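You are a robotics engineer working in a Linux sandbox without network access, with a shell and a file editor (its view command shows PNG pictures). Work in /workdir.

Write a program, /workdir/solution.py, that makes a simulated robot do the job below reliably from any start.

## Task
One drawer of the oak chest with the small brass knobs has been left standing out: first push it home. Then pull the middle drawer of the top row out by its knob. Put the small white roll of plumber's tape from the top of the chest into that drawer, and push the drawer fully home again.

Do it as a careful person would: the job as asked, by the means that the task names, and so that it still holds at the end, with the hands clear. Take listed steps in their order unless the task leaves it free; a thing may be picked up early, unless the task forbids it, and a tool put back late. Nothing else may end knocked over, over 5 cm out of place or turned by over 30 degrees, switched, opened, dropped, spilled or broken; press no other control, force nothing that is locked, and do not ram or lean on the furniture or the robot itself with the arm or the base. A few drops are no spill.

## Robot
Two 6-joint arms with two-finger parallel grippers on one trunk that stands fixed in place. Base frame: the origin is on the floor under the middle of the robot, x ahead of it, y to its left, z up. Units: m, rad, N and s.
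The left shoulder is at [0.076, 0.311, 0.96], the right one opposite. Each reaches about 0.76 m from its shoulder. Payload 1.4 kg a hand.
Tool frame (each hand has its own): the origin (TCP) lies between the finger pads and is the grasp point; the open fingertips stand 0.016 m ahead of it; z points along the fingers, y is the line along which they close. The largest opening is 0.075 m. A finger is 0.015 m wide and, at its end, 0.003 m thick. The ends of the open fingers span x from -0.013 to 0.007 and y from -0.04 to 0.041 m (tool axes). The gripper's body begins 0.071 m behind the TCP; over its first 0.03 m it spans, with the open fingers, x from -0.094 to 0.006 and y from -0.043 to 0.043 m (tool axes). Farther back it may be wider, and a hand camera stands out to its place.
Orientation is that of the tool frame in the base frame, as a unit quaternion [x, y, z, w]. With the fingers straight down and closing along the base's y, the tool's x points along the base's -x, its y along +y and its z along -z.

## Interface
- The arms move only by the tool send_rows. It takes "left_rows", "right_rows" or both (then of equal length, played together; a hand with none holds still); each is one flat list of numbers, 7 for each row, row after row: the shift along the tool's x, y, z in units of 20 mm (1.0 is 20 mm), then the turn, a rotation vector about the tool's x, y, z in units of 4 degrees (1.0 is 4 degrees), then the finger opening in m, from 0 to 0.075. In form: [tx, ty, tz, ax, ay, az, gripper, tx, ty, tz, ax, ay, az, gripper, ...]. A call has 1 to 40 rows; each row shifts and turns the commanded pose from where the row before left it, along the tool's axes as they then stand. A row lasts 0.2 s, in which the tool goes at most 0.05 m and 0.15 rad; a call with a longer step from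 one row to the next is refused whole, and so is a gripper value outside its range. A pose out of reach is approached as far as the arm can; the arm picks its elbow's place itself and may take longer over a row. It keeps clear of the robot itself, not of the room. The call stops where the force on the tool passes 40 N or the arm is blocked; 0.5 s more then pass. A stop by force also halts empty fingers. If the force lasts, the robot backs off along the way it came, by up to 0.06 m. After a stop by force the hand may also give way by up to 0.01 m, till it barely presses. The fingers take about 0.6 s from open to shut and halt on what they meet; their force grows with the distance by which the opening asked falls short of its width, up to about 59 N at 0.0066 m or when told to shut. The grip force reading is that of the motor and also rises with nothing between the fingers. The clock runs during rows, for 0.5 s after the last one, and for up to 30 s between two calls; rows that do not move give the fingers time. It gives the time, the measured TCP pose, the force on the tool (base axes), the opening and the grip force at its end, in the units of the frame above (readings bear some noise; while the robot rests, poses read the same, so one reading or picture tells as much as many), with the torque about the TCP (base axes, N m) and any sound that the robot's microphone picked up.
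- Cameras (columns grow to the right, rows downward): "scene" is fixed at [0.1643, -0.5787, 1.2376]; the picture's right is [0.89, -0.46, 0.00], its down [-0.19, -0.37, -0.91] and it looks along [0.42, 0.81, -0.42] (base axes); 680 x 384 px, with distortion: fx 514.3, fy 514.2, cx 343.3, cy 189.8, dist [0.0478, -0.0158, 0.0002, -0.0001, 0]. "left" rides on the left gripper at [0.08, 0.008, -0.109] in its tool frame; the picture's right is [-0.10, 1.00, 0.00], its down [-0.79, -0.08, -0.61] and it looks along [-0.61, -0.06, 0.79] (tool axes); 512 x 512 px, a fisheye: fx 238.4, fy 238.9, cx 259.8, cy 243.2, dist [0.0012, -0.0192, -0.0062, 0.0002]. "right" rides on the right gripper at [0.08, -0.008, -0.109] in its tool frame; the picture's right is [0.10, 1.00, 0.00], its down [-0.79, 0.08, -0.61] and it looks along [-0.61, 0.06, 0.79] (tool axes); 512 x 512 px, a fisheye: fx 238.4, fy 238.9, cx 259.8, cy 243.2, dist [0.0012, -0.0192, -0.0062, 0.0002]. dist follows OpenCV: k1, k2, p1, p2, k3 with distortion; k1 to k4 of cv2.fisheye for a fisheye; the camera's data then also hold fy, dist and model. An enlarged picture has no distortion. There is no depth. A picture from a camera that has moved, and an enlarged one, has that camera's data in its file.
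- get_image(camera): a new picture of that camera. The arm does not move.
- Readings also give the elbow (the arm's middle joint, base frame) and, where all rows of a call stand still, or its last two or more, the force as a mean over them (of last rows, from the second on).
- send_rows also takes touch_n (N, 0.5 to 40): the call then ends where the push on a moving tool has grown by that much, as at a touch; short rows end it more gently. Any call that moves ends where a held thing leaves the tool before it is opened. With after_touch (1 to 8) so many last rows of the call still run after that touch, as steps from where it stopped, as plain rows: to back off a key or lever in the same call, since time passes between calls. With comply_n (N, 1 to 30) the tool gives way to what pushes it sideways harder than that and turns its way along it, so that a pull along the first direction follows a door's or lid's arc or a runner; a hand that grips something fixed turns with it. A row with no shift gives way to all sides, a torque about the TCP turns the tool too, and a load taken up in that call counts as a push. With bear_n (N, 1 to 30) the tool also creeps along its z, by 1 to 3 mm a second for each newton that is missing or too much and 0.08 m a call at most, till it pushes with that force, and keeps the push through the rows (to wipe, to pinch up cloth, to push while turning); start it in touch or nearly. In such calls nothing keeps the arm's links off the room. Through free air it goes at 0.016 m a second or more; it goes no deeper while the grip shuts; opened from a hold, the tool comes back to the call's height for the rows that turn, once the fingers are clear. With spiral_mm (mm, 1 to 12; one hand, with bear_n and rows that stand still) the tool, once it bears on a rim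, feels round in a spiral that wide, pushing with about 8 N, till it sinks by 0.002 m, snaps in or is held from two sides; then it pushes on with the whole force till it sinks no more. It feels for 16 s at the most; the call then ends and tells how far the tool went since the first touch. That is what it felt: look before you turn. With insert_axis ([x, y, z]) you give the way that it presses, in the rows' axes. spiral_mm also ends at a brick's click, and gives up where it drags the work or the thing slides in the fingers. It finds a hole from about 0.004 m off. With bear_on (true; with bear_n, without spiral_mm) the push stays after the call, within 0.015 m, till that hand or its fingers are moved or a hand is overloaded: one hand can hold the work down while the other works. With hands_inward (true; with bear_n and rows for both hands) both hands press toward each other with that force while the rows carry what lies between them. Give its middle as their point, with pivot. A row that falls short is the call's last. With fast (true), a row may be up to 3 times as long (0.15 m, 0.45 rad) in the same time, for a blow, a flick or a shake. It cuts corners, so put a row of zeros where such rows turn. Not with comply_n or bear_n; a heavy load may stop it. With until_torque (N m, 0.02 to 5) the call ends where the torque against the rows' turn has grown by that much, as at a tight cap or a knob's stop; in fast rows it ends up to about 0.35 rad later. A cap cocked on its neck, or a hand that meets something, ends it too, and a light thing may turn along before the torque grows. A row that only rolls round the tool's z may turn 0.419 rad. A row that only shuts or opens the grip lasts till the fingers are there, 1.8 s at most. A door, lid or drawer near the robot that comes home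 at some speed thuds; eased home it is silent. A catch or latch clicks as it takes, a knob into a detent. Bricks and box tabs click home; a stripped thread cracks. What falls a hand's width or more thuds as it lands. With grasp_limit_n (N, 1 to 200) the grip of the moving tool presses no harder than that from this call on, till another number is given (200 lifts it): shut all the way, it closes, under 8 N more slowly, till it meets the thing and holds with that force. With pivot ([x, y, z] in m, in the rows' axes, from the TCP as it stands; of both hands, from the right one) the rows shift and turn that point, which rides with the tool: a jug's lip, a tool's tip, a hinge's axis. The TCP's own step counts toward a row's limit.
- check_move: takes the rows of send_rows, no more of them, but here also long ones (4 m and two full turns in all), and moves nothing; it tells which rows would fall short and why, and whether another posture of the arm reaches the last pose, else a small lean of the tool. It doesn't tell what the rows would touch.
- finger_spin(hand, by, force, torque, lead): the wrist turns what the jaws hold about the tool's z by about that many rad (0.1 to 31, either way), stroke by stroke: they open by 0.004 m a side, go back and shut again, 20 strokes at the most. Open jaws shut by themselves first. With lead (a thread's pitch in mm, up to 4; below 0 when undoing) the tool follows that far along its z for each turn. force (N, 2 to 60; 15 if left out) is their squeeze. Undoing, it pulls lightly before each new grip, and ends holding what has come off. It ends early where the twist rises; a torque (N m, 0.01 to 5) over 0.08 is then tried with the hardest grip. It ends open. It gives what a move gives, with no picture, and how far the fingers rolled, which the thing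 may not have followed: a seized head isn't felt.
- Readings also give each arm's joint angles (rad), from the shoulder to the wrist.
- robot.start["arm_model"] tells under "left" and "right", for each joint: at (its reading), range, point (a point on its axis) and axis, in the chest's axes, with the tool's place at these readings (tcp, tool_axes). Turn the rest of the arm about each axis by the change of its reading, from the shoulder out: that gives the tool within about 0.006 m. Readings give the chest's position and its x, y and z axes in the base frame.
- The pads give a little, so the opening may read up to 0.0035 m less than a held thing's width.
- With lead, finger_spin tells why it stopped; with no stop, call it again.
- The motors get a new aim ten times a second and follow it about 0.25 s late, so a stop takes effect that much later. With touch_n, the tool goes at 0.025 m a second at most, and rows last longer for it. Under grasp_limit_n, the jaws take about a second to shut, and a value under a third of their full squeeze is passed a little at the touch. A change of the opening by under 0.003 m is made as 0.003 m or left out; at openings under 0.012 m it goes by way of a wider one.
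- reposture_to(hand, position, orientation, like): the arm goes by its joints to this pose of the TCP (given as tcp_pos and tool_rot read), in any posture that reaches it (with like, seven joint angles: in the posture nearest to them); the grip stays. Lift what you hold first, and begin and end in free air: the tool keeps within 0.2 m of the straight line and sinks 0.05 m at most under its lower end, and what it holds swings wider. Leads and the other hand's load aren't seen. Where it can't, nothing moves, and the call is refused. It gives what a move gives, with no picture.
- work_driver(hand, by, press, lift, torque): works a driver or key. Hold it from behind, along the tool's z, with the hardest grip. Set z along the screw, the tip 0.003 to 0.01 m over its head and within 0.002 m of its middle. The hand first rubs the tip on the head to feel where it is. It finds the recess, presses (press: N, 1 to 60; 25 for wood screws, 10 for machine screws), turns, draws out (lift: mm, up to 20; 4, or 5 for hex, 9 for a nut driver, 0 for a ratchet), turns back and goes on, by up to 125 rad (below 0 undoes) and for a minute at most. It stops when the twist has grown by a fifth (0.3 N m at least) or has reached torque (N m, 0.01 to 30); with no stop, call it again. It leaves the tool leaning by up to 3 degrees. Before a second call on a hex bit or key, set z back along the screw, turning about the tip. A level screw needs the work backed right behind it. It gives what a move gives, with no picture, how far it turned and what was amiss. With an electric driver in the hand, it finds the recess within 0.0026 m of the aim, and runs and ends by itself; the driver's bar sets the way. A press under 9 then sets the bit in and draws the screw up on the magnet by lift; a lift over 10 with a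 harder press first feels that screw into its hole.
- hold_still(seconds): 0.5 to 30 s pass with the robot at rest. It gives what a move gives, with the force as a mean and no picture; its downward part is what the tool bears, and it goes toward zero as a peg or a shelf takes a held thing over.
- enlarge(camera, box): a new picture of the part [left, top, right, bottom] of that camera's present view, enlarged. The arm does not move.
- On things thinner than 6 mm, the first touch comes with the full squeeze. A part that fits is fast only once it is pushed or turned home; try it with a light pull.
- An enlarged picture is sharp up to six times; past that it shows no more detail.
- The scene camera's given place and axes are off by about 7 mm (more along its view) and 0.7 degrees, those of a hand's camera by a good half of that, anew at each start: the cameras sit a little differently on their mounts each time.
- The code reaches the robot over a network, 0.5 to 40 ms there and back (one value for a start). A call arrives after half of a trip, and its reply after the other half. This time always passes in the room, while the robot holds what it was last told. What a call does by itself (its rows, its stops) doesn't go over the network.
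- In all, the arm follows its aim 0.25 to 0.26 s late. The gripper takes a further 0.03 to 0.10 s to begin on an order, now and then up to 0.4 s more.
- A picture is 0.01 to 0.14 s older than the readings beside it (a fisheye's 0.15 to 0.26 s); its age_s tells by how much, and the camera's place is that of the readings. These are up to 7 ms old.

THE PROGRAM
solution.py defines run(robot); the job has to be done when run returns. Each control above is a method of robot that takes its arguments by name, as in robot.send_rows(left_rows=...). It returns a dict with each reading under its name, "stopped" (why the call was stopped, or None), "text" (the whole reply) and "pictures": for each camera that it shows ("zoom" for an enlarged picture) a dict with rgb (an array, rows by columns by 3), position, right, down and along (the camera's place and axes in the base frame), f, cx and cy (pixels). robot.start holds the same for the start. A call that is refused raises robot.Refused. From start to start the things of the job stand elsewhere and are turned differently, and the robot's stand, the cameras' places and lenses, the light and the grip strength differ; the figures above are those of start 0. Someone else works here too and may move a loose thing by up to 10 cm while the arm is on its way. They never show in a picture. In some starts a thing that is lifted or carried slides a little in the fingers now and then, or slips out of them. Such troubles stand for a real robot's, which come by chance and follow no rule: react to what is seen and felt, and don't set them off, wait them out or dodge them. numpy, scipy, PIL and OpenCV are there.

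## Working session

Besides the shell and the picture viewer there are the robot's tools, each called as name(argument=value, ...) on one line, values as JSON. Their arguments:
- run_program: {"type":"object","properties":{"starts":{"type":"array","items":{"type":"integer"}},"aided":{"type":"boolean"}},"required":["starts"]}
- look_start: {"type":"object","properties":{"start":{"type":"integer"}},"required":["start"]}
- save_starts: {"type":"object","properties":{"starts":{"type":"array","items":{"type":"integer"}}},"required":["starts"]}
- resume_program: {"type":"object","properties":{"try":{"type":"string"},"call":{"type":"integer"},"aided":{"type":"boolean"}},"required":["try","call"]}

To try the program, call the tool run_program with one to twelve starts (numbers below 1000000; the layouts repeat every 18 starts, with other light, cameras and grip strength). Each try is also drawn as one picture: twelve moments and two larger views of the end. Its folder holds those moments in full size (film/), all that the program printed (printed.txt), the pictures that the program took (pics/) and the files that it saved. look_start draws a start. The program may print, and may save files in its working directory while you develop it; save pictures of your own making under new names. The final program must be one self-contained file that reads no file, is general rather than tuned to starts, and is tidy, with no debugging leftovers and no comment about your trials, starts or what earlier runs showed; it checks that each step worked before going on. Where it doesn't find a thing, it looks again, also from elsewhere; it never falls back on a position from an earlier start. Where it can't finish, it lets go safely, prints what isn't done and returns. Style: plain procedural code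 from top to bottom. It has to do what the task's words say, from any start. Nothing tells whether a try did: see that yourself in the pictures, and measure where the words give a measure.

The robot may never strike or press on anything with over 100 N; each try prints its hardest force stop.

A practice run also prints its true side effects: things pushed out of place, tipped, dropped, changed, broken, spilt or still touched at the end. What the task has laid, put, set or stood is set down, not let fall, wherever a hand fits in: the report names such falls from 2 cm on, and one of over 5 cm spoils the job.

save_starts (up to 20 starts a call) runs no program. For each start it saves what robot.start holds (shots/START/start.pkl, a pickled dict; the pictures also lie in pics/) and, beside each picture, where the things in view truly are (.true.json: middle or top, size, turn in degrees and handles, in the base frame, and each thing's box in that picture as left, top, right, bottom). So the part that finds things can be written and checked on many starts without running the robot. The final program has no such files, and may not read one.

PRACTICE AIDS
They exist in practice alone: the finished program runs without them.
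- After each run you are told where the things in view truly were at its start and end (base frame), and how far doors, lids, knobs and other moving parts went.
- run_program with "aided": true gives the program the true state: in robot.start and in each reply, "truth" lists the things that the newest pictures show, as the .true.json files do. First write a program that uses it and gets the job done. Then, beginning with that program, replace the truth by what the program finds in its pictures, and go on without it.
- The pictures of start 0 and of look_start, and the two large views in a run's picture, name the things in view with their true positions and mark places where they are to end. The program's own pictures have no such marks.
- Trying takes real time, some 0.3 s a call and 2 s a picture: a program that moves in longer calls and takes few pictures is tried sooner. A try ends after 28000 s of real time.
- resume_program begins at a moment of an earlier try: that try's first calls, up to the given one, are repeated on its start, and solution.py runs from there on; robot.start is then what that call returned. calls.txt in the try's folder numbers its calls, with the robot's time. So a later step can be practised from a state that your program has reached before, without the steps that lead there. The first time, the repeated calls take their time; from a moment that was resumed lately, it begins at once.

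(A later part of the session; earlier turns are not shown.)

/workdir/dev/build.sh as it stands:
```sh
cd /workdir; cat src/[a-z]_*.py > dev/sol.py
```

View /workdir/runs/024_start109/film.png

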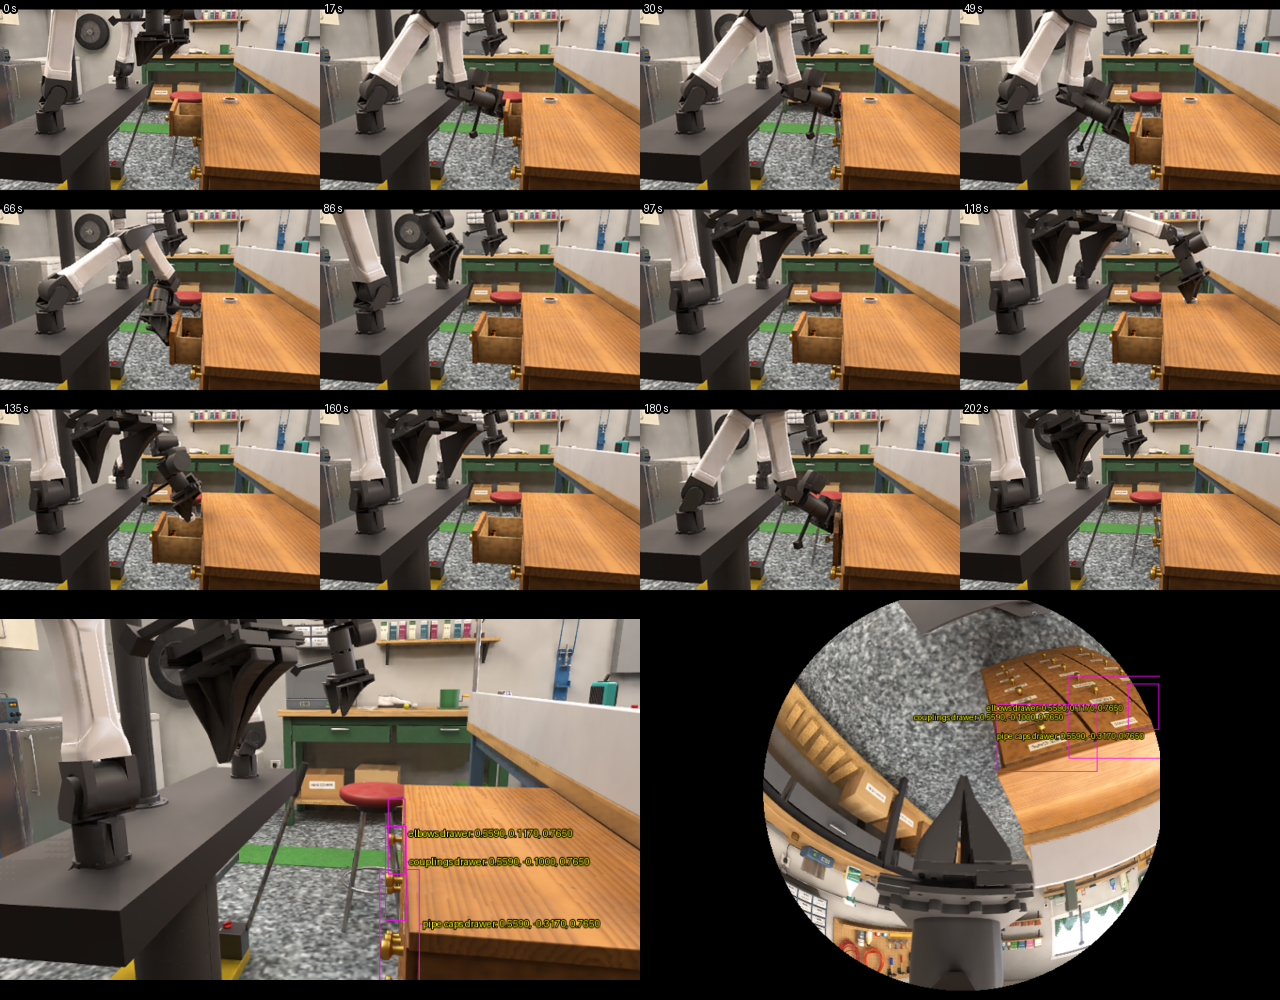

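```bash
cd /workdir && cp solution.py final_v1.py && cat dev/dbg.sh dev/show.sh dev/brief.sh && sh dev/dbg.sh && tail -n 130 solution.py
```

```text
cd /workdir; sh dev/build.sh; cat dev/sol.py dev/debug.py > solution.py
# compact view of a debug log
python - "$@" <<'P'
import sys,re
t=open(sys.argv[1]+'/debug.txt').read()
t=re.sub(r'\s*\n\s+miss',' miss',t); t=re.sub(r'\n\s+look (left|right)',' look',t); t=re.sub(r'  -> (search|fit)_tape.*\n','',t)
t=re.sub(r' +',' ',t).replace('[ ','[').replace(' ]',']').replace(' rows','')
print(t)
P
for d in "$@"; do echo "#### $d"; cat $d/printed.txt; sh /workdir/dev/show.sh $d | grep -E "^==|->|look|heard" | grep -v "== travel\|plan_release\|plan_push" | sed -e 's/<[^>]*>//g' -e 's/miss.*//' | cut -c1-110; done
    if kept and miss(job, hand, release) > 0.03:
        raise RuntimeError("something keeps the tape from the drawer's floor")
    let_go(job, hand, TAPE_OPENING)
    return kept


def put_tape_away(job):
    """Goes on till the tape is seen in the drawer, or was felt to rest on its floor and shows nowhere else."""
    put_in = False
    for _ in range(12):
        place = find_tape(job, put_in)
        if place is None and not put_in:
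            raise RuntimeError("the tape is not to be seen")
        if place is None or place[2] == FLOOR_Z:
            if not put_in:
                print("The tape slipped into the drawer before it was set down.")
            return
        hand, tool = plan_grasp(job, place)
        if hand is None:
            drag_nearer(job, place)
        put_in = hand is not None and take_tape(job, hand, tool, place) and set_into_drawer(job, hand)
    raise RuntimeError("the tape does not get into the drawer")


# ---------------------------------------------------------------- the job

def withdraw(job):
    """Sets down what a hand still holds, and takes the hand that is at work away from the chest."""
    hand = job["busy"]
    if hand is not None:
        if job[hand]["load"] is not None:
            set_down(job, hand, FLOOR_Z - 0.005)
            let_go(job, hand, TAPE_OPENING)
        elif job[hand]["opening"] < width(job, hand) - 0.005:
            set_fingers(job, hand, KNOB_OPENING)
        park(job, hand)


def run(robot):
    job = {"robot": robot, "reading": robot.start, "chest": np.eye(4), "out": np.zeros(len(DRAWERS)),
           "looks": [], "busy": None}
    for hand in HANDS:
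        job[hand] = {"error": np.eye(4), "placed": False, "lead": np.zeros(6), "strain": np.zeros(6), "load": None,
                     "opening": OPEN}
    to_do = ["pushing the open drawer home", "pulling the middle drawer out", "putting the tape in",
             "pushing the middle drawer home"]
    try:
        survey(job)
        push_home(job, find_open_drawer(job))
        to_do.pop(0)
        pull_out(job)
        to_do.pop(0)
        put_tape_away(job)
        to_do.pop(0)
        push_home(job, MIDDLE)
    except (RuntimeError, robot.Refused) as trouble:
        print(f"Stopped, as {trouble}. Not done: {', '.join(to_do)}.")
    try:
        withdraw(job)
    except (RuntimeError, robot.Refused) as trouble:
        print(f"The hand stays where it is, as {trouble}.")


# ---- development logging only
import pickle as _pk
np.set_printoptions(precision=1, suppress=True, linewidth=220)
_L = {'truth': {}, 'n': 0, 'looks': [], 'f': None}
def _log(*a):
    if _L['f'] is None: _L['f'] = open('debug.txt', 'w')
    print(*a, file=_L['f'], flush=True)
def _true_chest():
    o = _L['truth'].get('couplings drawer')
    if o is None: return None
    ax = -np.array(o['axis']); R = turn(np.arctan2(ax[1], ax[0]) * Z)
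    return pose(R, np.array(o['handles'][0]) - R @ (KNOB - o['now'] * X))
def _truth(r):
    o = ''
    for t in r.get('truth') or []: _L['truth'][t['name']] = t
    for t in r.get('truth') or []:
        if t['name'] == 'thread tape' and _true_chest() is not None: o += f" TAPE {1000*local(_true_chest(), t['centre'])} tilt {t.get('tilt')}"
        if t['name'] in ('elbows drawer', 'couplings drawer'): o += f" {t['name'][:3]} {t['now']}"
    return o
def _d(T):
    if isinstance(T, np.ndarray) and T.shape == (4, 4):
        return '<%s h%.0f t%.0f r%.0f>' % (1000 * T[:3, 3], np.degrees(np.arctan2(-T[0, 1], T[1, 1])), np.degrees(np.arccos(-T[2, 2])), np.degrees(np.arcsin(T[2, 1])))
    if isinstance(T, np.ndarray) and T.shape == (3,): return str(1000 * T)
    if isinstance(T, tuple): return ' '.join(_d(x) for x in T)
    if isinstance(T, dict): return ''
    if isinstance(T, float): return '%.4f' % T
    return str(T)[:60]
class _Robot:
    def __init__(s, r): s.r = r; s.start = r.start; s.Refused = r.Refused; _log('start', _truth(r.start))
    def __getattr__(s, name):
        def f(**k):
            r = getattr(s.r, name)(**k); _L['n'] += 1
            if name != 'send_rows': _log(f"  #{_L['n']} {name}", _truth(r))
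            return r
        return f
def _wrap(name):
    g = globals(); f = g[name]
    def w(*a, **k):
        if name in _BIG: _log('==', name, _d(a))
        r = f(*a, **k)
        if r is not None: _log('  ->', name, _d(r))
        return r
    g[name] = w
_BIG = 'push_home pull_out put_tape_away drag_nearer take_tape set_into_drawer let_go travel'.split()
for _n in _BIG + 'find_open_drawer measure_drawer plan_push plan_pull find_tape look_closely plan_release plan_grasp plan_drag search_tape fit_tape'.split():
    if _n in globals(): _wrap(_n)
_send = send
def send(job, hand, rows, **o):
    ok = _send(job, hand, rows, **o); r = job['reading']
    extra = [l for l in r['text'].split('\n') if not l.startswith(('left_', 'right_', 'time_s', 'chest ', 'truth')) and 'joints allow' not in l]
    _log(f"  #{_L['n']} {r['time_s']} {hand[0]} {len(rows)} rows {_d(tool_now(job, hand))} w{1000*width(job, hand):.1f} F{np.array(r[hand+'_contact_force'])}", r['stopped'] or '', str(extra)[:300] if extra else '')
    return ok
_mv = move
def move(job, hand, goals, speed):
    ok = _mv(job, hand, goals, speed)
    if len(goals): _log('        miss', pose_miss(tool_now(job, hand), goals[-1], np.repeat([1e-3, 0.01745], 3)), 'slack %.2f' % arm_posture(hand, read_tool(job, hand)[None])[0][0])
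    return ok
_pc = place_camera
def place_camera(job, hand, picture, loose=None):
    pre = tool_now(job, hand); n = len(job['looks']); c = _pc(job, hand, picture, loose)
    _log('     look', hand, 'labels', (label_support(picture, c, job['out']) > 0.6).sum(), 'used' if len(job['looks']) > n else 'UNUSED', pose_miss(tool_now(job, hand), pre, np.repeat([1e-3, 0.01745], 3)))
    _L['looks'].append((_L['n'], hand, c, job['out'].copy(), job[hand]['mount'], job[hand]['load'], {k: v for k, v in job['reading'].items() if k != 'pictures'}))
    _pk.dump(_L['looks'], open('looks.pkl', 'wb'))
    return c
_run = run
def run(robot):
    _run(_Robot(robot))
```

run_program(starts=[109], aided=true)

```text
start 109: the program ran to its end; ended at 194 s after 108 calls; force stops 0; side effects: none; picture: runs/025_start109/film.png
truly, at the start (base frame, m): elbows drawer middle [0.439, 0.117, 0.765], slid to 0.12 (shut 0.0, open 0.2); couplings drawer middle [0.559, -0.1, 0.765], slid to 0.0 (shut 0.0, open 0.2); thread tape middle [0.558, 0.065, 0.866], turned 154.0 degrees; copper elbow middle [0.389, 0.181, 0.744], turned -83.0 degrees; copper elbow middle [0.395, 0.124, 0.744], turned -98.0 degrees; copper elbow middle [0.393, 0.072, 0.744], turned -84.0 degrees; copper elbow middle [0.467, 0.122, 0.744], turned -95.0 degrees; copper elbow middle [0.467, 0.181, 0.744], turned -105.0 degrees
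truly, at the end (base frame, m): elbows drawer middle [0.559, 0.117, 0.765], slid to -0.0 (shut 0.0, open 0.2); couplings drawer middle [0.559, -0.1, 0.765], slid to -0.0 (shut 0.0, open 0.2); thread tape middle [0.552, -0.137, 0.742], turned 172.0 degrees; couplings drawer compartment top [0.605, -0.1, 0.736], turned -90.0 degrees; pipe caps drawer middle [0.559, -0.317, 0.765], slid to 0.0 (shut 0.0, open 0.2)
truly, parts that move: elbows drawer slides from 0 (shut) to 200 (open) mm: 120 at the start, -0 to 120 on the way, -0 at the end; couplings drawer slides from 0 (shut) to 200 (open) mm: 0 at the start, 0 to 144 on the way, -0 at the end; pipe caps drawer slides from 0 (shut) to 200 (open) mm: 0 at the start, 0 to 0 on the way, 0 at the end; knobs drawer slides from 0 (shut) to 200 (open) mm: 0 at the start, 0 to 0 on the way, 0 at the end; hinges drawer slides from 0 (shut) to 200 (open) mm: 0 at the start, 0 to 0 on the way, 0 at the end; bobbers drawer slides from 0 (shut) to 200 (open) mm: 0 at the start, 0 to 0 on the way, 0 at the end; sinkers drawer slides from 0 (shut) to 200 (open) mm: 0 at the start, 0 to 0 on the way, 0 at the end; corks drawer slides from 0 (shut) to 200 (open) mm: 0 at the start, 0 to 0 on the way, 0 at the end
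```

```bash
cd /workdir && sh dev/show.sh runs/025_start109 | cut -c1-210
```

```text
start elb 0.12 cou 0.0 TAPE [103. 165. 866.] tilt 0
== travel left <[-165.9 528.7 1031.4] h29 t16 r0>
 #1 3.6 l 10 <[-167. 529.4 1031.] h29 t15 r-0> w74.9 F[-1.8 -2.3 -1.4] miss [-1.1 0.6 -0.5 -0.5 0. -0.3] slack 0.26
== travel right <[-205.2 8.7 971.1] h-0 t30 r0>
 #2 5.6 r 5 <[-204.3 8. 969.2] h0 t30 r0> w74.9 F[2.7 2.2 2.] miss [1. -0.7 -1.9 0.1 -0.1 0.2] slack 0.60
 #3 get_image elb 0.12 cou 0.0 TAPE [103. 165. 866.] tilt 0 look labels 15 used [-0.8 -0.3 0.2 0.6 0.1 0.]
 #4 get_image elb 0.12 cou 0.0 TAPE [103. 165. 866.] tilt 0 look labels 15 used [-0.1 -0. -0. 0. 0. -0.]
 -> find_open_drawer 0
== push_home 0
 -> plan_push right <[-132.1 144.9 804.8] h45 t70 r-0> <[-12.1 144.9 804.8] h45 t70 r-0>
== travel right <[-150.4 144.9 843.5] h45 t70 r-0>
 #5 9.9 r 12 <[-151.8 140.4 835.1] h46 t68 r-0> w0.0 F[-0.5 -1.2 2.8] miss [-1.3 -4.5 -8.3 -1.8 1.1 0.8] slack 0.42
 #6 11.0 r 1 <[-150.7 145.9 843.2] h45 t70 r-0> w0.0 F[1.1 -0.1 -2.] miss [-0.2 1. -0.2 -0. 0. 0.] slack 0.43
 #7 get_image elb 0.12 cou 0.0 TAPE [103. 165. 866.] tilt 0 look labels 2 used [-0.1 -2.8 1. 0. -0.2 -0.2]
 #8 13.2 r 5 <[-139.3 146.4 807.4] h45 t71 r0> w0.0 F[-1.4 -0.5 2.4] miss [0.8 1.5 2.6 0.5 -0.3 0.1] slack 0.25
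 #9 15.1 r 5 <[-119.9 151.9 799.3] h49 t68 r2> w0.0 F[-7.2 -3.1 4.7] miss [-19.9 7. -5.6 0. 2.3 4.] slack 0.33
 #10 17.6 r 8 <[-74.5 151.5 798.] h48 t68 r2> w0.0 F[-7.5 -0.1 1.7] miss [-14.5 6.6 -6.9 -0.3 2.6 3.5] slack 0.43
 #11 20.0 r 7 <[-29.7 145.6 799.2] h47 t68 r1> w0.0 F[-8.9 1.1 1.1] miss [-9.7 0.7 -5.7 -0.2 2. 1.9] slack 0.50
 #12 21.7 r 4 <[-23.7 144.2 799.7] h46 t69 r0> w0.0 F[-7.6 0. 1.2] miss [-3.6 -0.7 -5.1 -0.9 1. 0.8] slack 0.50
 #13 24.2 r 8 <[-20.1 142.9 800.3] h45 t69 r-0> w0.0 F[-6.8 1.4 1.7] miss [-2.4 -2. -4.5 -0.5 0.3 0.2] slack 0.48
 #14 26.8 r 8 <[-15.1 142. 801.4] h44 t69 r-0> w0.0 F[-8.6 0.7 0.4] miss [-1. -2.9 -3.4 -0.8 0.4 -0.5] slack 0.50
 #15 29.3 r 8 <[-9.7 141.2 801.9] h45 t69 r-0> w0.0 F[-10.3 -0.6 0.7] miss [-0.6 -3.7 -3. -0.5 0.4 -0.5] slack 0.50
 #16 31.8 r 8 <[-9.2 141.5 801.] h45 t69 r0> w0.0 F[-15.7 -4.2 2.5] miss [-5.5 -3.4 -3.9 -0.6 1. 0.4] slack 0.52
 #17 34.3 r 8 <[-14.1 138.6 794.] h47 t67 r1> w0.0 F[-0.2 0.2 2.7] miss [46.6 -4.3 27.2 2.3 -7.2 -7.] slack 0.56
 #18 36.1 r 4 <[-80.8 134.7 790.4] h47 t66 r0> w0.0 F[0.9 1.7 -4.] miss [3.3 -3.9 -3.6 -1.1 0.2 -0.5] slack 0.43
 #19 get_image elb -0.0 cou 0.0 TAPE [103. 165. 866.] tilt 0 look labels 3 used [0. -0.8 0.3 0.2 -0. 0.1]
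 -> measure_drawer 0.0000
== pull_out 
 -> plan_pull right <[-29.5 -1.5 764.7] h20 t61 r-15> 0.0909
== travel right <[-81.5 -31.5 764.7] h20 t61 r-15>
 #20 38.7 r 6 <[-80.5 -30.6 767.4] h20 t62 r-15> w49.8 F[-0.5 0.9 1.9] miss [1. 0.9 2.8 -0.1 -1. -0.1] slack 0.28
 #21 get_image elb -0.0 cou 0.0 TAPE [103. 165. 866.] tilt 0 look labels 10 used [-0.6 1.8 -0.1 0.2 -0. 0.2]
 #22 40.5 r 3 <[-53. -17.8 766.] h20 t62 r-15> w49.8 F[-2.3 -0.4 2.2] miss [2.5 -1.3 1.3 0. -0.6 -0.3] slack 0.38
 #23 42.0 r 3 <[-29.2 -3.1 763.4] h20 t61 r-15> w49.8 F[-1.9 -0.6 3.2] miss [0.4 -1.5 -1.3 -0.3 0.1 -0.1] slack 0.49
 #24 43.1 r 1 <[-30.3 -1.1 763.1] h20 t61 r-15> w49.8 F[0.9 0.4 -1.6] miss [-0.7 0.4 -1.5 0.1 0.3 0.3] slack 0.49
 #25 get_image elb -0.0 cou 0.0 TAPE [103. 165. 866.] tilt 0 look labels 6 used [-0.5 0.6 0.1 0. 0. 0.]
 #26 44.5 r 1 <[-30. -3.5 763.7] h20 t61 r-15> w49.8 F[0.3 0.5 -2.3] miss [-0.5 -2. -1. -0.5 0.3 -0.1] slack 0.50
 #27 45.7 r 1 <[-30.1 -0.6 764.3] h20 t61 r-15> w49.8 F[-1.5 -0.5 0.8] miss [-0.5 1. -0.3 0.2 0. 0.2] slack 0.48
 #28 47.4 r 3 <[-28.6 -2.9 764.7] h19 t61 r-15> w23.2 F[-1.5 -0.9 1.3] 
 #29 50.3 r 10 <[-117.7 -2.3 765.8] h20 t62 r-15> w23.2 F[6.7 3.6 -8.3] miss [4.8 0.6 1. 0.3 -0.2 0.3] slack 0.29
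 #30 51.6 r 2 <[-121.5 -2.2 765.6] h20 t62 r-15> w23.2 F[7.1 1.3 0.] miss [1. 0.6 0.9 0.3 -0.2 0.3] slack 0.29
 #31 52.8 r 1 <[-119.9 -3.8 765.4] h20 t62 r-15> w23.2 F[-0.1 2.5 0.8] miss [-3.5 -2.6 -2. -0.4 0.2 -0.3] slack 0.28
 #32 54.5 r 3 <[-120.7 -4.5 764.8] h20 t62 r-15> w50.2 F[0. -0.3 -2.4] 
 #33 56.6 r 6 <[-121.6 -3.8 824.6] h20 t62 r-15> w50.2 F[0.6 -0.6 -2.8] miss [-0.8 0.7 -0.1 -0. 0.1 0.4] slack 0.27
 #34 get_image elb -0.0 cou 0.0924 TAPE [103.6 165. 866.] tilt 0 look labels 6 used [-0.7 -0.3 -0.8 -0. 0.1 0.1]
 -> measure_drawer 0.0926
 -> plan_pull left <[-114.1 0.2 767.5] h-170 t46 r45> 0.1519
== travel right <[-178.8 -332.9 1028.3] h-30 t15 r-1>
 #35 61.5 r 17 <[-174. -329.6 1028.9] h-31 t15 r-0> w50.2 F[-1.6 1.3 -2.8] miss [4.8 3.3 0.6 0.8 -0.5 -0.6] slack 0.26
 #36 62.7 r 1 <[-177.2 -334. 1028.8] h-30 t15 r-1> w50.2 F[2.6 -0.9 2.7] miss [1.6 -1.1 0.5 0.1 -0.1 -0.1] slack 0.26
== travel left <[-206.2 -10.1 968.6] h-0 t30 r0>
 #37 67.5 l 19 <[-204.5 -8.9 965.6] h0 t31 r1> w74.9 F[-1. 5.9 -1.7] miss [1.7 1.3 -2.9 0.9 -0.6 0.1] slack 0.28
 #38 get_image elb -0.0 cou 0.0924 TAPE [103.6 165. 866.] tilt 0 look labels 17 used [7.5 7.9 -5.8 3.5 0.5 -1.]
== travel left <[-150.9 30.2 804.3] h-170 t46 r45>
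 #39 74.8 l 29 <[-143.5 52.2 794.4] h-168 t40 r38> w50.2 F[-2. 2.5 1.1] miss [7.4 22. -9.9 6.5 2.5 1.3] slack 0.08
 #40 76.3 l 3 <[-150.8 33.1 801.1] h-170 t45 r44> w50.2 F[0.2 0.6 2.5] miss [0. 2.9 -3.1 0.8 0.2 -0.1] slack 0.11
 #41 get_image elb -0.0 cou 0.0924 TAPE [103.6 165. 866.] tilt 0 look labels 1 used [1.9 -1.7 5.1 -0.8 -0.3 -0.]
 #42 78.5 l 5 <[-143.1 1.6 772.9] h-170 t46 r45> w50.2 F[-1.4 2.3 1.7] miss [0. 1.4 -2.4 -0. -0.2 -0.] slack 0.15
 #43 80.0 l 3 <[-113.5 -1.3 769.7] h-170 t46 r45> w50.2 F[-3.9 2.2 2.4] miss [0.7 -1.5 2.2 -0.4 -0.2 0.2] slack 0.10
 #44 81.1 l 1 <[-114. -0.2 767.4] h-170 t46 r45> w50.2 F[-2.1 1.7 2.3] miss [0.2 -0.4 -0.1 -0.1 -0. -0.] slack 0.10
 #45 get_image elb -0.0 cou 0.0924 TAPE [103.6 165. 866.] tilt 0 look labels 0 UNUSED [0. 0. 0. 0. 0. 0.]
 #46 83.1 l 3 <[-113.7 -1.5 768.2] h-170 t46 r45> w23.2 F[-3.1 1.4 2.2] 
 #47 85.4 l 7 <[-157.8 -4.1 768.9] h-170 t47 r46> w23.2 F[7.8 -8.8 -7.6] miss [18.1 -2.6 0.7 -0.6 -2.7 2.6] slack 0.23
 #48 86.9 l 5 <[-167.4 -4.1 769.2] h-170 t47 r46> w23.2 F[7. -10.4 -11.1] ["left hand out of reach, approached as far as the arm can: row 5 (row 5: the arm would meet the robot's body; short by 0.004 m and 0.01
 #49 88.5 l 3 <[-168.7 -3.9 769.3] h-170 t47 r46> w23.2 F[6. -9.2 -11.2] miss [7.2 -2.4 1.2 -0.5 -1.5 1.4] slack 0.24
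 #50 89.2 l 2 <[-168.7 -3.9 769.3] h-170 t47 r46> w23.2 F[6.6 -10.4 -9.9] ["left hand out of reach, approached as far as the arm can: row 1 (row 1: the arm would meet the robot's body; short by 0.004 m and 0.01
 #51 91.1 l 5 <[-160.5 -2.8 767.2] h-169 t46 r46> w23.2 F[-7.5 13.1 12.8] miss [-28.8 10.2 -5.9 2.3 5.1 -3.9] slack 0.25
 #52 92.9 l 3 <[-151.4 -7.5 766.2] h-170 t47 r47> w50.2 F[-1. 3.2 3.3] 
 #53 95.0 l 6 <[-166.1 20. 816.] h-170 t47 r47> w50.2 F[0.3 -2.5 -2.2] miss [-1.2 -2.5 -0.4 -0.4 -0.2 -0.1] slack 0.25
 #54 get_image elb -0.0 cou 0.1381 TAPE [103.9 165. 866.] tilt 0 look labels 1 used [-0.7 -0.7 1.5 -0.2 -0.1 -0.2]
== travel left <[-253.8 -10.1 968.6] h-0 t30 r0>
 #55 101.8 l 27 <[-239.6 6.6 972.] h1 t31 r6> w50.2 F[0. 7.1 -3.4] miss [14.3 16.7 3.5 5.5 -0.1 1.3] slack 0.16
 #56 103.3 l 3 <[-254.5 -9.4 966.3] h0 t30 r0> w50.2 F[0.8 -5.5 2.] miss [-0.7 0.7 -2.3 0.5 0.1 0.1] slack 0.28
 #57 get_image elb -0.0 cou 0.1381 TAPE [103.9 165. 866.] tilt 0 look labels 9 used [-0.8 1.2 -2.5 0.2 -0. -0.]
 -> measure_drawer 0.1377
 -> plan_pull left <[-157.7 0. 768.] h-180 t15 r-15> 0.1559
== put_tape_away 
 #58 get_image elb -0.0 cou 0.1381 TAPE [103.9 165. 866.] tilt 0 look labels 10 used [-0.1 0.3 -0.3 0. -0. -0.]
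 #59 enlarge elb -0.0 cou 0.1381 TAPE [103.9 165. 866.] tilt 0
 -> look_closely [105. 165.6 859.9]
 -> find_tape [105. 165.6 860.]
 -> plan_release <[-43.8 -18.7 768.4] h10 t41 r-10> 0.2604
 -> plan_release <[-44.1 -21.3 767.3] h-10 t36 r10> 0.3121
 -> plan_grasp left <[103.7 165.6 878.4] h-0 t28 r0>
== take_tape left <[103.7 165.6 878.4] h-0 t28 r0> [105. 165.6 860.]
== travel left <[33.7 165.6 938.4] h-0 t28 r0>
 #60 108.8 l 12 <[26.9 161.8 942.9] h0 t26 r-2> w74.9 F[-4.4 2.7 -2.2] miss [-6.8 -3.8 4.5 -1.9 2.1 0.4] slack 0.40
 #61 110.0 l 1 <[32.2 163.1 936.9] h-1 t28 r-1> w74.9 F[1.4 -2.4 1.6] miss [-1.5 -2.5 -1.5 -0.6 0.4 -0.5] slack 0.42
 #62 get_image elb -0.0 cou 0.1381 TAPE [103.9 165. 866.] tilt 0 look labels 4 used [0. 0.2 0.3 -0.1 -0.1 -0.1]
 #63 enlarge elb -0.0 cou 0.1381 TAPE [103.9 165. 866.] tilt 0
 -> look_closely [105.2 165.4 859.3]
 #64 112.6 l 7 <[94.5 165.5 908.7] h-0 t28 r-0> w74.9 F[-7. 2.7 -2.5] miss [0.6 0.1 1. -0. -0.2 -0.4] slack 0.26
 #65 get_image elb -0.0 cou 0.1381 TAPE [103.9 165. 866.] tilt 0 look labels 1 used [0.1 -1.9 -0.1 -0.1 -0. -0.2]
 #66 enlarge elb -0.0 cou 0.1381 TAPE [103.9 165. 866.] tilt 0
 -> look_closely [105.5 165.2 858.4]
 #67 114.4 l 3 <[103.4 167.6 896.9] h-0 t28 r0> w74.9 F[-5. 1.2 0.3] miss [-0.8 2.4 0.1 0.4 0.4 -0.2] slack 0.24
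 #68 115.5 l 1 <[104. 164.7 898.3] h-0 t28 r0> w74.9 F[1.4 -0.7 2.1] miss [-0.2 -0.5 1.5 0.2 -0.1 -0.1] slack 0.24
 #69 117.3 l 4 <[104.2 166.9 877.1] h0 t28 r0> w74.9 F[3.6 -3.2 5.6] miss [-0. 1.7 0.3 0.1 0.2 0.1] slack 0.28
 #70 119.8 l 3 <[104.5 168.4 876.9] h0 t28 r0> w50.9 F[-2.1 0.9 2.6] 
 #71 121.5 l 4 <[104.7 163.4 909.2] h-0 t28 r0> w50.9 F[-7.7 5. -2.] miss [0.5 -1.8 -2.6 0. 0.4 -0.1] slack 0.20
 -> take_tape True
== set_into_drawer left
 -> plan_release <[-43.1 -35.2 766.9] h10 t36 r-10> 0.2644
== travel left <[-43.1 -35.2 925.9] h10 t36 r-10> 0.0800
 #72 126.4 l 16 <[-40.1 -29.9 917.2] h10 t37 r-8> w50.2 F[-4.3 8.2 -0.9] miss [3. 5.3 -8.8 1.8 -0.5 0.1] slack 0.24
 #73 127.7 l 2 <[-42.9 -34.3 924.9] h10 t36 r-10> w50.2 F[-1.8 2.2 -2.4] miss [0.2 0.9 -1. 0.4 0.2 0.] slack 0.23
 #74 129.5 l 4 <[-44.1 -34.8 883.] h10 t36 r-10> w50.2 F[0.7 -0.8 0.3] miss [-1. 0.4 -5.2 0.2 0.3 0.1] slack 0.31
 #75 130.6 l 1 <[-42.4 -34.9 888.7] h10 t36 r-10> w50.2 F[-0.9 1.4 -2.5] miss [0.7 0.3 0.5 0.1 0.1 0.1] slack 0.30
 #76 132.3 l 4 <[-42.1 -35.9 854.7] h10 t36 r-10> w50.2 F[0.7 -1. 0.9] miss [1. -0.7 4.3 -0.1 -0.2 -0.1] slack 0.35
 #77 133.5 l 1 <[-43.8 -35.2 849.6] h10 t36 r-10> w50.2 F[1.6 -2.4 1.4] miss [-0.7 -0. -0.8 -0. -0. 0.] slack 0.36
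 #78 135.2 l 4 <[-42.6 -33.9 812.2] h10 t36 r-10> w50.2 F[-0.4 -0.5 2.1] miss [0.6 1.3 -0.4 -0.3 0. -0.] slack 0.40
 #79 136.9 l 4 <[-44.1 -35. 772.4] h10 t36 r-10> w49.8 F[0.4 -0.3 1.3] miss [-1. 0.2 -2.5 0. 0. -0.2] slack 0.42
 #80 138.5 l 3 <[-44.2 -34.3 760.1] h10 t36 r-10> w49.8 F[0.4 0.4 1.7] miss [-0. 0.8 -2.3 0.1 -0.1 0.] slack 0.42
 #81 140.0 l 3 <[-42.3 -35.3 758.6] h10 t37 r-10> w49.8 F[-3.3 3.8 5.] miss [1.8 -0.2 8.5 -0.2 -0.8 0.7] slack 0.42
== let_go left 0.0600
 #82 141.7 l 3 <[-42.5 -33.7 757.5] h11 t37 r-10> w59.7 F[-5. 5.7 5.3] 
 #83 143.3 l 3 <[-45.3 -33.4 776.1] h10 t36 r-10> w59.7 F[-0.2 0.3 -2.9] miss [-2.7 0.3 -13.9 0.4 1.1 -0.6] slack 0.41
 #84 145.0 l 4 <[-45.3 -36.4 821.8] h10 t37 r-11> w59.7 F[-0.1 0.3 -1.8] miss [-2.7 -2.8 -0.7 -0.6 0.5 -0.7] slack 0.40
 #85 146.5 l 3 <[-41.2 -34. 857.3] h11 t37 r-10> w59.7 F[-0.2 1.4 -2.2] miss [1.3 -0.3 2.3 -0. -0.2 0.1] slack 0.36
 #86 148.1 l 3 <[-43.9 -34.6 889.3] h11 t37 r-10> w59.7 F[0.5 -0.7 -1.8] miss [-1.3 -1. 1.8 0. 0. 0.] slack 0.31
 #87 149.6 l 3 <[-41.9 -33.7 922.4] h11 t37 r-10> w59.7 F[-1.5 2.5 -0.2] miss [0.6 -0. 2.4 -0.1 -0.3 -0.2] slack 0.26
 -> set_into_drawer True
 #88 get_image elb -0.0 cou 0.1381 TAPE [-43.1 -37. 742.] tilt 0 look labels 5 used [-1.4 -0.1 -0.4 -0.1 -0.1 -0.2]
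 #89 enlarge elb -0.0 cou 0.1381 TAPE [-43.1 -37. 742.] tilt 0
 -> look_closely [-41.4 -36.5 734.9]
 -> find_tape [-41.4 -36.5 736.]
== push_home 1
 -> plan_push right <[-149.7 48.1 807.8] h45 t60 r0> <[-11.9 48.1 807.8] h45 t60 r0>
== travel left <[-177. 538. 1021.2] h28 t15 r3>
 #90 155.0 l 20 <[-176.6 523.7 1032.] h29 t13 r0> w74.9 F[-2.5 -2.5 -3.] miss [0.4 -14.4 10.9 -3.6 -0.3 1.2] slack 0.25
 #91 156.4 l 2 <[-176.9 537.9 1024.1] h28 t15 r3> w74.9 F[3. 0.1 1.7] miss [0.1 -0.1 3. -0.4 -0.3 0.] slack 0.31
== travel right <[-205.2 8.9 971.5] h-0 t30 r0>
 #92 160.0 r 13 <[-203.5 8.2 969.8] h0 t31 r-1> w50.2 F[-0.5 -3.9 -1.6] miss [1.7 -0.7 -1.8 -1.4 -0.7 0.1] slack 0.58
 #93 get_image elb -0.0 cou 0.1381 TAPE [-43.1 -37. 742.] tilt 0 look labels 16 used [0.4 -0.3 -0.1 -0. -0. 0.]
== travel right <[-157.7 48.1 847.8] h45 t60 r0>
 #94 163.6 r 11 <[-161.8 43.6 843.9] h45 t58 r0> w0.0 F[-1. 1.1 -0.4] miss [-4.1 -4.5 -3.9 -1.1 1.4 0.3] slack 0.22
 #95 164.7 r 1 <[-158.7 48. 845.9] h45 t60 r-0> w0.0 F[-0.8 -3.1 1.3] miss [-1.1 -0.1 -2. -0.4 0.2 -0.1] slack 0.23
 #96 get_image elb -0.0 cou 0.1381 TAPE [-43.1 -37. 742.] tilt 0 look labels 3 used [-0.1 -0.8 0.3 0. -0. -0.1]
 #97 166.7 r 4 <[-157.7 47.6 808.1] h45 t60 r0> w0.0 F[0. 1.7 2.6] miss [0. -0.5 0.3 0.2 0. 0.1] slack 0.19
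 #98 168.9 r 6 <[-136. 50.6 795.6] h49 t57 r3> w0.0 F[-9. -1.7 3.9] miss [-24.3 2.5 -12.2 -0.2 4.8 3.7] slack 0.31
 #99 171.6 r 9 <[-85.2 50. 794.9] h48 t56 r3> w0.0 F[-8.1 0.9 1.] miss [-19.3 1.9 -12.9 -0.7 4.6 2.6] slack 0.48
 #100 174.3 r 9 <[-33.1 43.1 801.6] h46 t57 r2> w0.0 F[-10.2 1.6 -0.7] miss [-13.2 -5. -6.2 -0.8 3.2 0.6] slack 0.63
 #101 176.5 r 6 <[-22.7 43.6 801.7] h45 t59 r-0> w0.0 F[-9.1 -0.3 1.2] miss [-2.8 -4.5 -6.1 -1.1 0.9 -0.1] slack 0.65
 #102 179.4 r 10 <[-17.4 43.3 803.2] h45 t59 r-0> w0.0 F[-8.6 -0.2 -1.1] miss [-0.6 -4.8 -4.6 -0.9 0.6 -0.5] slack 0.66
 #103 182.2 r 9 <[-11.1 43.6 805.] h44 t59 r0> w0.0 F[-10. -1.8 0.2] ['heard: thud'] miss [0.3 -4.5 -2.8 -0.5 0.5 -0.6] slack 0.69
 #104 184.7 r 8 <[-10.4 43.4 804.9] h45 t59 r1> w0.0 F[-15. -3.7 2.] miss [-5.3 -4.7 -2.9 -0.2 1.2 0.1] slack 0.70
 #105 187.6 r 10 <[-13.2 34.9 799.5] h46 t57 r3> w0.0 F[-1.7 -0.2 0.6] miss [55.9 8.6 37.6 4.2 -11.5 -4.1] slack 0.70
 #106 189.4 r 4 <[-74.3 31.2 817.9] h45 t57 r2> w0.0 F[2.9 1.6 -2.2] miss [6.5 -3.7 0.2 -0.8 -0.6 -1.2] slack 0.46
 #107 get_image elb -0.0 cou -0.0 TAPE [97. -37. 742.] tilt 0 look labels 6 used [0.3 -0.9 -0. -0.1 -0.1 -0.1]
 -> measure_drawer 0.0000
== travel right <[-177.4 -332. 1029.2] h-31 t14 r-1>
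 #108 193.7 r 15 <[-178.2 -329.7 1030.2] h-32 t15 r-0> w0.0 F[-2.4 1. -2.] miss [-0.8 2.2 1. 0. -1.4 -1.] slack 0.27
```

```bash
cd /workdir && cat > solution.py <<'EOF'
def run(robot):
    print(robot.start["stopped"])
    print(robot.start["text"])
EOF
cp solution.py dev/peek.py
```

```text
(no output)
```

resume_program(try="024_start109", call=41, aided=true)

```text
start 109: the program ran to its end; ended at 72 s after 0 calls; force stops 0; side effects: oak chest couplings is still touched; picture: runs/026_start109/film.png
truly, at the start (base frame, m): elbows drawer middle [0.439, 0.117, 0.765], slid to 0.12 (shut 0.0, open 0.2); couplings drawer middle [0.559, -0.1, 0.765], slid to 0.0 (shut 0.0, open 0.2); thread tape middle [0.558, 0.065, 0.866], turned 154.0 degrees; copper elbow middle [0.389, 0.181, 0.744], turned -83.0 degrees; copper elbow middle [0.395, 0.124, 0.744], turned -98.0 degrees; copper elbow middle [0.393, 0.072, 0.744], turned -84.0 degrees; copper elbow middle [0.467, 0.122, 0.744], turned -95.0 degrees; copper elbow middle [0.467, 0.181, 0.744], turned -105.0 degrees
truly, at the end (base frame, m): elbows drawer middle [0.559, 0.117, 0.765], slid to -0.0 (shut 0.0, open 0.2); couplings drawer middle [0.417, -0.1, 0.765], slid to 0.1412 (shut 0.0, open 0.2); thread tape middle [0.558, 0.065, 0.866], turned 154.0 degrees; couplings drawer compartment top [0.464, -0.1, 0.736], turned -90.0 degrees; copper coupling middle [0.354, -0.083, 0.751], turned -98.0 degrees; copper coupling middle [0.358, -0.115, 0.751], turned -83.0 degrees; copper coupling middle [0.355, -0.05, 0.751], turned -87.0 degrees; copper coupling middle [0.363, -0.147, 0.751], turned -95.0 degrees; copper coupling middle [0.358, -0.021, 0.751], turned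 -102.0 degrees; copper elbow middle [0.516, 0.072, 0.744], turned -84.0 degrees; knobs drawer middle [0.559, -0.1, 0.655], slid to 0.0 (shut 0.0, open 0.2); copper elbow middle [0.517, 0.124, 0.744], turned -98.0 degrees; pipe caps drawer middle [0.559, -0.317, 0.765], slid to 0.0 (shut 0.0, open 0.2); sinkers drawer middle [0.559, -0.1, 0.545], slid to 0.0 (shut 0.0, open 0.2); copper elbow middle [0.511, 0.181, 0.744], turned -83.0 degrees; brackets drawer middle [0.559, -0.317, 0.655], slid to 0.0 (shut 0.0, open 0.2)
truly, parts that move: elbows drawer slides from 0 (shut) to 200 (open) mm: 120 at the start, -0 to 120 on the way, -0 at the end; couplings drawer slides from 0 (shut) to 200 (open) mm: 0 at the start, 0 to 141.2 on the way, 141.2 at the end; pipe caps drawer slides from 0 (shut) to 200 (open) mm: 0 at the start, 0 to 0 on the way, 0 at the end; knobs drawer slides from 0 (shut) to 200 (open) mm: 0 at the start, 0 to 0 on the way, 0 at the end; hinges drawer slides from 0 (shut) to 200 (open) mm: 0 at the start, 0 to 0 on the way, 0 at the end; bobbers drawer slides from 0 (shut) to 200 (open) mm: 0 at the start, 0 to 0 on the way, 0 at the end; sinkers drawer slides from 0 (shut) to 200 (open) mm: 0 at the start, 0 to 0 on the way, 0 at the end; corks drawer slides from 0 (shut) to 200 (open) mm: 0 at the start, 0 to 0 on the way, 0 at the end
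None
time_s: 71.8
left_tcp_pos: [0.2809, 0.4309, 1.0294]
left_tool_rot: [-0.255, 0.958, 0.036, 0.125]
left_contact_force: [-0.4, -1.3, -0.2]
left_mean force: [-0.53, -0.89, -1.01]
left_wrist_torque: [0.03, 0.09, -0.02]
left_gripper_width: 0.0749
left_gripper_force: 0.0
left_joint angles: [-0.531, -0.115, 0.0, 1.724, 1.271, 1.573, -0.01]
left_elbow: [0.0509, 0.295, 1.222]
right_tcp_pos: [0.2813, -0.0958, 0.765]
right_tool_rot: [0.925, -0.059, 0.016, 0.374]
right_contact_force: [7.0, 0.6, -2.9]
right_mean force: [7.5, 0.39, -3.12]
right_wrist_torque: [-0.08, -0.25, 0.08]
right_gripper_width: 0.0232
right_gripper_force: 49.7
right_joint angles: [1.063, 0.958, 0.0, 1.614, 1.276, 1.901, -1.829]
right_elbow: [0.1751, -0.0939, 1.1118]
right joints allow a turn about the tool's z of: [0.0, -0.175]
chest position: [0.0001, -0.0, 0.9599]
chest axes: [[1.0, 0.0, -0.0001], [0.0, 1.0, 0.0], [0.0001, 0.0, 1.0]]
```

resume_program(try="024_start109", call=47, aided=true)

```text
start 109: the program ran to its end; ended at 86 s after 0 calls; force stops 0; side effects: none; picture: runs/027_start109/film.png
truly, at the start (base frame, m): elbows drawer middle [0.439, 0.117, 0.765], slid to 0.12 (shut 0.0, open 0.2); couplings drawer middle [0.559, -0.1, 0.765], slid to 0.0 (shut 0.0, open 0.2); thread tape middle [0.558, 0.065, 0.866], turned 154.0 degrees; copper elbow middle [0.389, 0.181, 0.744], turned -83.0 degrees; copper elbow middle [0.395, 0.124, 0.744], turned -98.0 degrees; copper elbow middle [0.393, 0.072, 0.744], turned -84.0 degrees; copper elbow middle [0.467, 0.122, 0.744], turned -95.0 degrees; copper elbow middle [0.467, 0.181, 0.744], turned -105.0 degrees
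truly, at the end (base frame, m): elbows drawer middle [0.559, 0.117, 0.765], slid to -0.0 (shut 0.0, open 0.2); couplings drawer middle [0.414, -0.1, 0.765], slid to 0.1444 (shut 0.0, open 0.2); thread tape middle [0.558, 0.065, 0.866], turned 154.0 degrees; couplings drawer compartment top [0.461, -0.1, 0.736], turned -90.0 degrees; copper coupling middle [0.352, -0.05, 0.751], turned -87.0 degrees; copper coupling middle [0.354, -0.021, 0.751], turned -102.0 degrees
truly, parts that move: elbows drawer slides from 0 (shut) to 200 (open) mm: 120 at the start, -0 to 120 on the way, -0 at the end; couplings drawer slides from 0 (shut) to 200 (open) mm: 0 at the start, 0 to 144.4 on the way, 144.4 at the end; knobs drawer slides from 0 (shut) to 200 (open) mm: 0 at the start, 0 to 0 on the way, 0 at the end; pipe caps drawer slides from 0 (shut) to 200 (open) mm: 0 at the start, 0 to 0 on the way, 0 at the end; sinkers drawer slides from 0 (shut) to 200 (open) mm: 0 at the start, 0 to 0 on the way, 0 at the end; brackets drawer slides from 0 (shut) to 200 (open) mm: 0 at the start, 0 to 0 on the way, 0 at the end; hinges drawer slides from 0 (shut) to 200 (open) mm: 0 at the start, 0 to 0 on the way, 0 at the end; bobbers drawer slides from 0 (shut) to 200 (open) mm: 0 at the start, 0 to 0 on the way, 0 at the end
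None
time_s: 86.2
left_tcp_pos: [0.2809, 0.4309, 1.0294]
left_tool_rot: [-0.255, 0.958, 0.036, 0.125]
left_contact_force: [-0.4, -1.3, -0.2]
left_mean force: [-0.53, -0.88, -1.0]
left_wrist_torque: [0.03, 0.09, -0.02]
left_gripper_width: 0.0749
left_gripper_force: 0.0
left_joint angles: [-0.531, -0.115, 0.0, 1.724, 1.271, 1.573, -0.01]
left_elbow: [0.0509, 0.295, 1.222]
right_tcp_pos: [0.204, -0.0887, 0.9755]
right_tool_rot: [0.001, 0.963, -0.003, 0.269]
right_contact_force: [0.0, 2.5, 0.8]
right_mean force: [0.31, 2.82, 1.17]
right_wrist_torque: [-0.01, 0.01, 0.06]
right_gripper_width: 0.0502
right_gripper_force: 0.1
right_joint angles: [1.148, -0.218, 0.0, 2.049, 1.072, 2.065, 1.089]
right_elbow: [0.0451, -0.3339, 1.2178]
right joints allow a turn about the tool's z of: [0.873, -3.491]
chest position: [-0.0, -0.0, 0.9599]
chest axes: [[1.0, 0.0, 0.0], [0.0, 1.0, 0.0], [0.0, 0.0, 1.0]]
```

resume_program(try="024_start109", call=92, aided=true)

```text
start 109: the program ran to its end; ended at 153 s after 0 calls; force stops 0; side effects: none; picture: runs/028_start109/film.png
truly, at the start (base frame, m): elbows drawer middle [0.439, 0.117, 0.765], slid to 0.12 (shut 0.0, open 0.2); couplings drawer middle [0.559, -0.1, 0.765], slid to 0.0 (shut 0.0, open 0.2); thread tape middle [0.558, 0.065, 0.866], turned 154.0 degrees; copper elbow middle [0.389, 0.181, 0.744], turned -83.0 degrees; copper elbow middle [0.395, 0.124, 0.744], turned -98.0 degrees; copper elbow middle [0.393, 0.072, 0.744], turned -84.0 degrees; copper elbow middle [0.467, 0.122, 0.744], turned -95.0 degrees; copper elbow middle [0.467, 0.181, 0.744], turned -105.0 degrees
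truly, at the end (base frame, m): elbows drawer middle [0.559, 0.117, 0.765], slid to -0.0 (shut 0.0, open 0.2); couplings drawer middle [0.414, -0.1, 0.765], slid to 0.1442 (shut 0.0, open 0.2); thread tape middle [0.405, -0.078, 0.742], turned 172.0 degrees; couplings drawer compartment top [0.461, -0.1, 0.736], turned -90.0 degrees; copper coupling middle [0.35, -0.083, 0.751], turned -98.0 degrees; copper coupling middle [0.355, -0.115, 0.751], turned -83.0 degrees; copper coupling middle [0.352, -0.05, 0.751], turned -87.0 degrees; copper coupling middle [0.36, -0.147, 0.751], turned -95.0 degrees; copper coupling middle [0.355, -0.021, 0.751], turned -102.0 degrees; knobs drawer middle [0.559, -0.1, 0.655], slid to 0.0 (shut 0.0, open 0.2); pipe caps drawer middle [0.559, -0.317, 0.765], slid to 0.0 (shut 0.0, open 0.2); hinges drawer middle [0.559, 0.117, 0.655], slid to 0.0 (shut 0.0, open 0.2); brackets drawer middle [0.559, -0.317, 0.655], slid to 0.0 (shut 0.0, open 0.2); sinkers drawer middle [0.559, -0.1, 0.545], slid to 0.0 (shut 0.0, open 0.2)
truly, parts that move: elbows drawer slides from 0 (shut) to 200 (open) mm: 120 at the start, -0 to 120 on the way, -0 at the end; couplings drawer slides from 0 (shut) to 200 (open) mm: 0 at the start, 0 to 144.4 on the way, 144.2 at the end; pipe caps drawer slides from 0 (shut) to 200 (open) mm: 0 at the start, 0 to 0 on the way, 0 at the end; knobs drawer slides from 0 (shut) to 200 (open) mm: 0 at the start, 0 to 0 on the way, 0 at the end; hinges drawer slides from 0 (shut) to 200 (open) mm: 0 at the start, 0 to 0 on the way, 0 at the end; brackets drawer slides from 0 (shut) to 200 (open) mm: 0 at the start, 0 to 0 on the way, 0 at the end; bobbers drawer slides from 0 (shut) to 200 (open) mm: 0 at the start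, 0 to 0 on the way, 0 at the end; sinkers drawer slides from 0 (shut) to 200 (open) mm: 0 at the start, 0 to 0 on the way, 0 at the end
None
taken
```

resume_program(try="024_start109", call=111, aided=true)

```text
start 109: the program ran to its end; ended at 193 s after 0 calls; force stops 0; side effects: oak chest couplings is still touched; picture: runs/029_start109/film.png
truly, at the start (base frame, m): elbows drawer middle [0.439, 0.117, 0.765], slid to 0.12 (shut 0.0, open 0.2); couplings drawer middle [0.559, -0.1, 0.765], slid to 0.0 (shut 0.0, open 0.2); thread tape middle [0.558, 0.065, 0.866], turned 154.0 degrees; copper elbow middle [0.389, 0.181, 0.744], turned -83.0 degrees; copper elbow middle [0.395, 0.124, 0.744], turned -98.0 degrees; copper elbow middle [0.393, 0.072, 0.744], turned -84.0 degrees; copper elbow middle [0.467, 0.122, 0.744], turned -95.0 degrees; copper elbow middle [0.467, 0.181, 0.744], turned -105.0 degrees
truly, at the end (base frame, m): elbows drawer middle [0.559, 0.117, 0.765], slid to -0.0 (shut 0.0, open 0.2); couplings drawer middle [0.559, -0.1, 0.765], slid to -0.0 (shut 0.0, open 0.2); thread tape middle [0.552, -0.078, 0.742], turned 172.0 degrees; copper coupling middle [0.5, -0.021, 0.751], turned -102.0 degrees; copper coupling middle [0.497, -0.05, 0.751], turned -87.0 degrees; copper coupling middle [0.496, -0.083, 0.751], turned -98.0 degrees; copper coupling middle [0.5, -0.115, 0.751], turned -83.0 degrees; copper coupling middle [0.505, -0.147, 0.751], turned -95.0 degrees; knobs drawer middle [0.559, -0.1, 0.655], slid to 0.0 (shut 0.0, open 0.2); hinges drawer middle [0.559, 0.117, 0.655], slid to 0.0 (shut 0.0, open 0.2); sinkers drawer middle [0.559, -0.1, 0.545], slid to 0.0 (shut 0.0, open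 0.2); bobbers drawer middle [0.559, 0.117, 0.545], slid to 0.0 (shut 0.0, open 0.2); pipe caps drawer middle [0.559, -0.317, 0.765], slid to 0.0 (shut 0.0, open 0.2); brackets drawer middle [0.559, -0.317, 0.655], slid to 0.0 (shut 0.0, open 0.2); old keys drawer middle [0.559, -0.1, 0.435], slid to 0.0 (shut 0.0, open 0.2); line drawer middle [0.559, -0.317, 0.545], slid to 0.0 (shut 0.0, open 0.2)
truly, parts that move: elbows drawer slides from 0 (shut) to 200 (open) mm: 120 at the start, -0 to 120 on the way, -0 at the end; couplings drawer slides from 0 (shut) to 200 (open) mm: 0 at the start, 0 to 144.2 on the way, -0 at the end; knobs drawer slides from 0 (shut) to 200 (open) mm: 0 at the start, 0 to 0 on the way, 0 at the end; pipe caps drawer slides from 0 (shut) to 200 (open) mm: 0 at the start, 0 to 0 on the way, 0 at the end; hinges drawer slides from 0 (shut) to 200 (open) mm: 0 at the start, 0 to 0 on the way, 0 at the end; brackets drawer slides from 0 (shut) to 200 (open) mm: 0 at the start, 0 to 0 on the way, 0 at the end; sinkers drawer slides from 0 (shut) to 200 (open) mm: 0 at the start, 0 to 0 on the way, 0 at the end; bobbers drawer slides from 0 (shut) to 200 (open) mm: 0 at the start, 0 to 0 on the way, 0 at the end
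None
time_s: 192.8
left_tcp_pos: [0.28, 0.4414, 1.0232]
left_tool_rot: [-0.245, 0.96, 0.053, 0.127]
left_contact_force: [2.3, 0.4, 2.7]
left_mean force: [2.2, 0.81, 1.81]
left_wrist_torque: [-0.04, 0.04, -0.04]
left_gripper_width: 0.0749
left_gripper_force: 0.0
left_joint angles: [-0.546, -0.115, 0.0, 1.751, 1.229, 1.597, -0.049]
left_elbow: [0.0509, 0.295, 1.222]
right_tcp_pos: [0.4442, -0.0284, 0.7728]
right_tool_rot: [-0.374, 0.761, 0.226, 0.479]
right_contact_force: [-13.9, -6.1, 2.2]
right_mean force: [-13.47, -6.45, 2.15]
right_wrist_torque: [0.0, 0.03, 0.1]
right_gripper_width: 0.0
right_gripper_force: 34.6
right_joint angles: [0.513, 0.728, 0.0, 2.306, -0.979, 1.225, -0.192]
right_elbow: [0.2311, -0.2039, 1.1568]
right joints allow a turn about the tool's z of: [2.269, -1.745]
chest position: [-0.0002, -0.0001, 0.9599]
chest axes: [[1.0, 0.0, 0.0002], [0.0, 1.0, 0.0001], [-0.0002, -0.0001, 1.0]]
```

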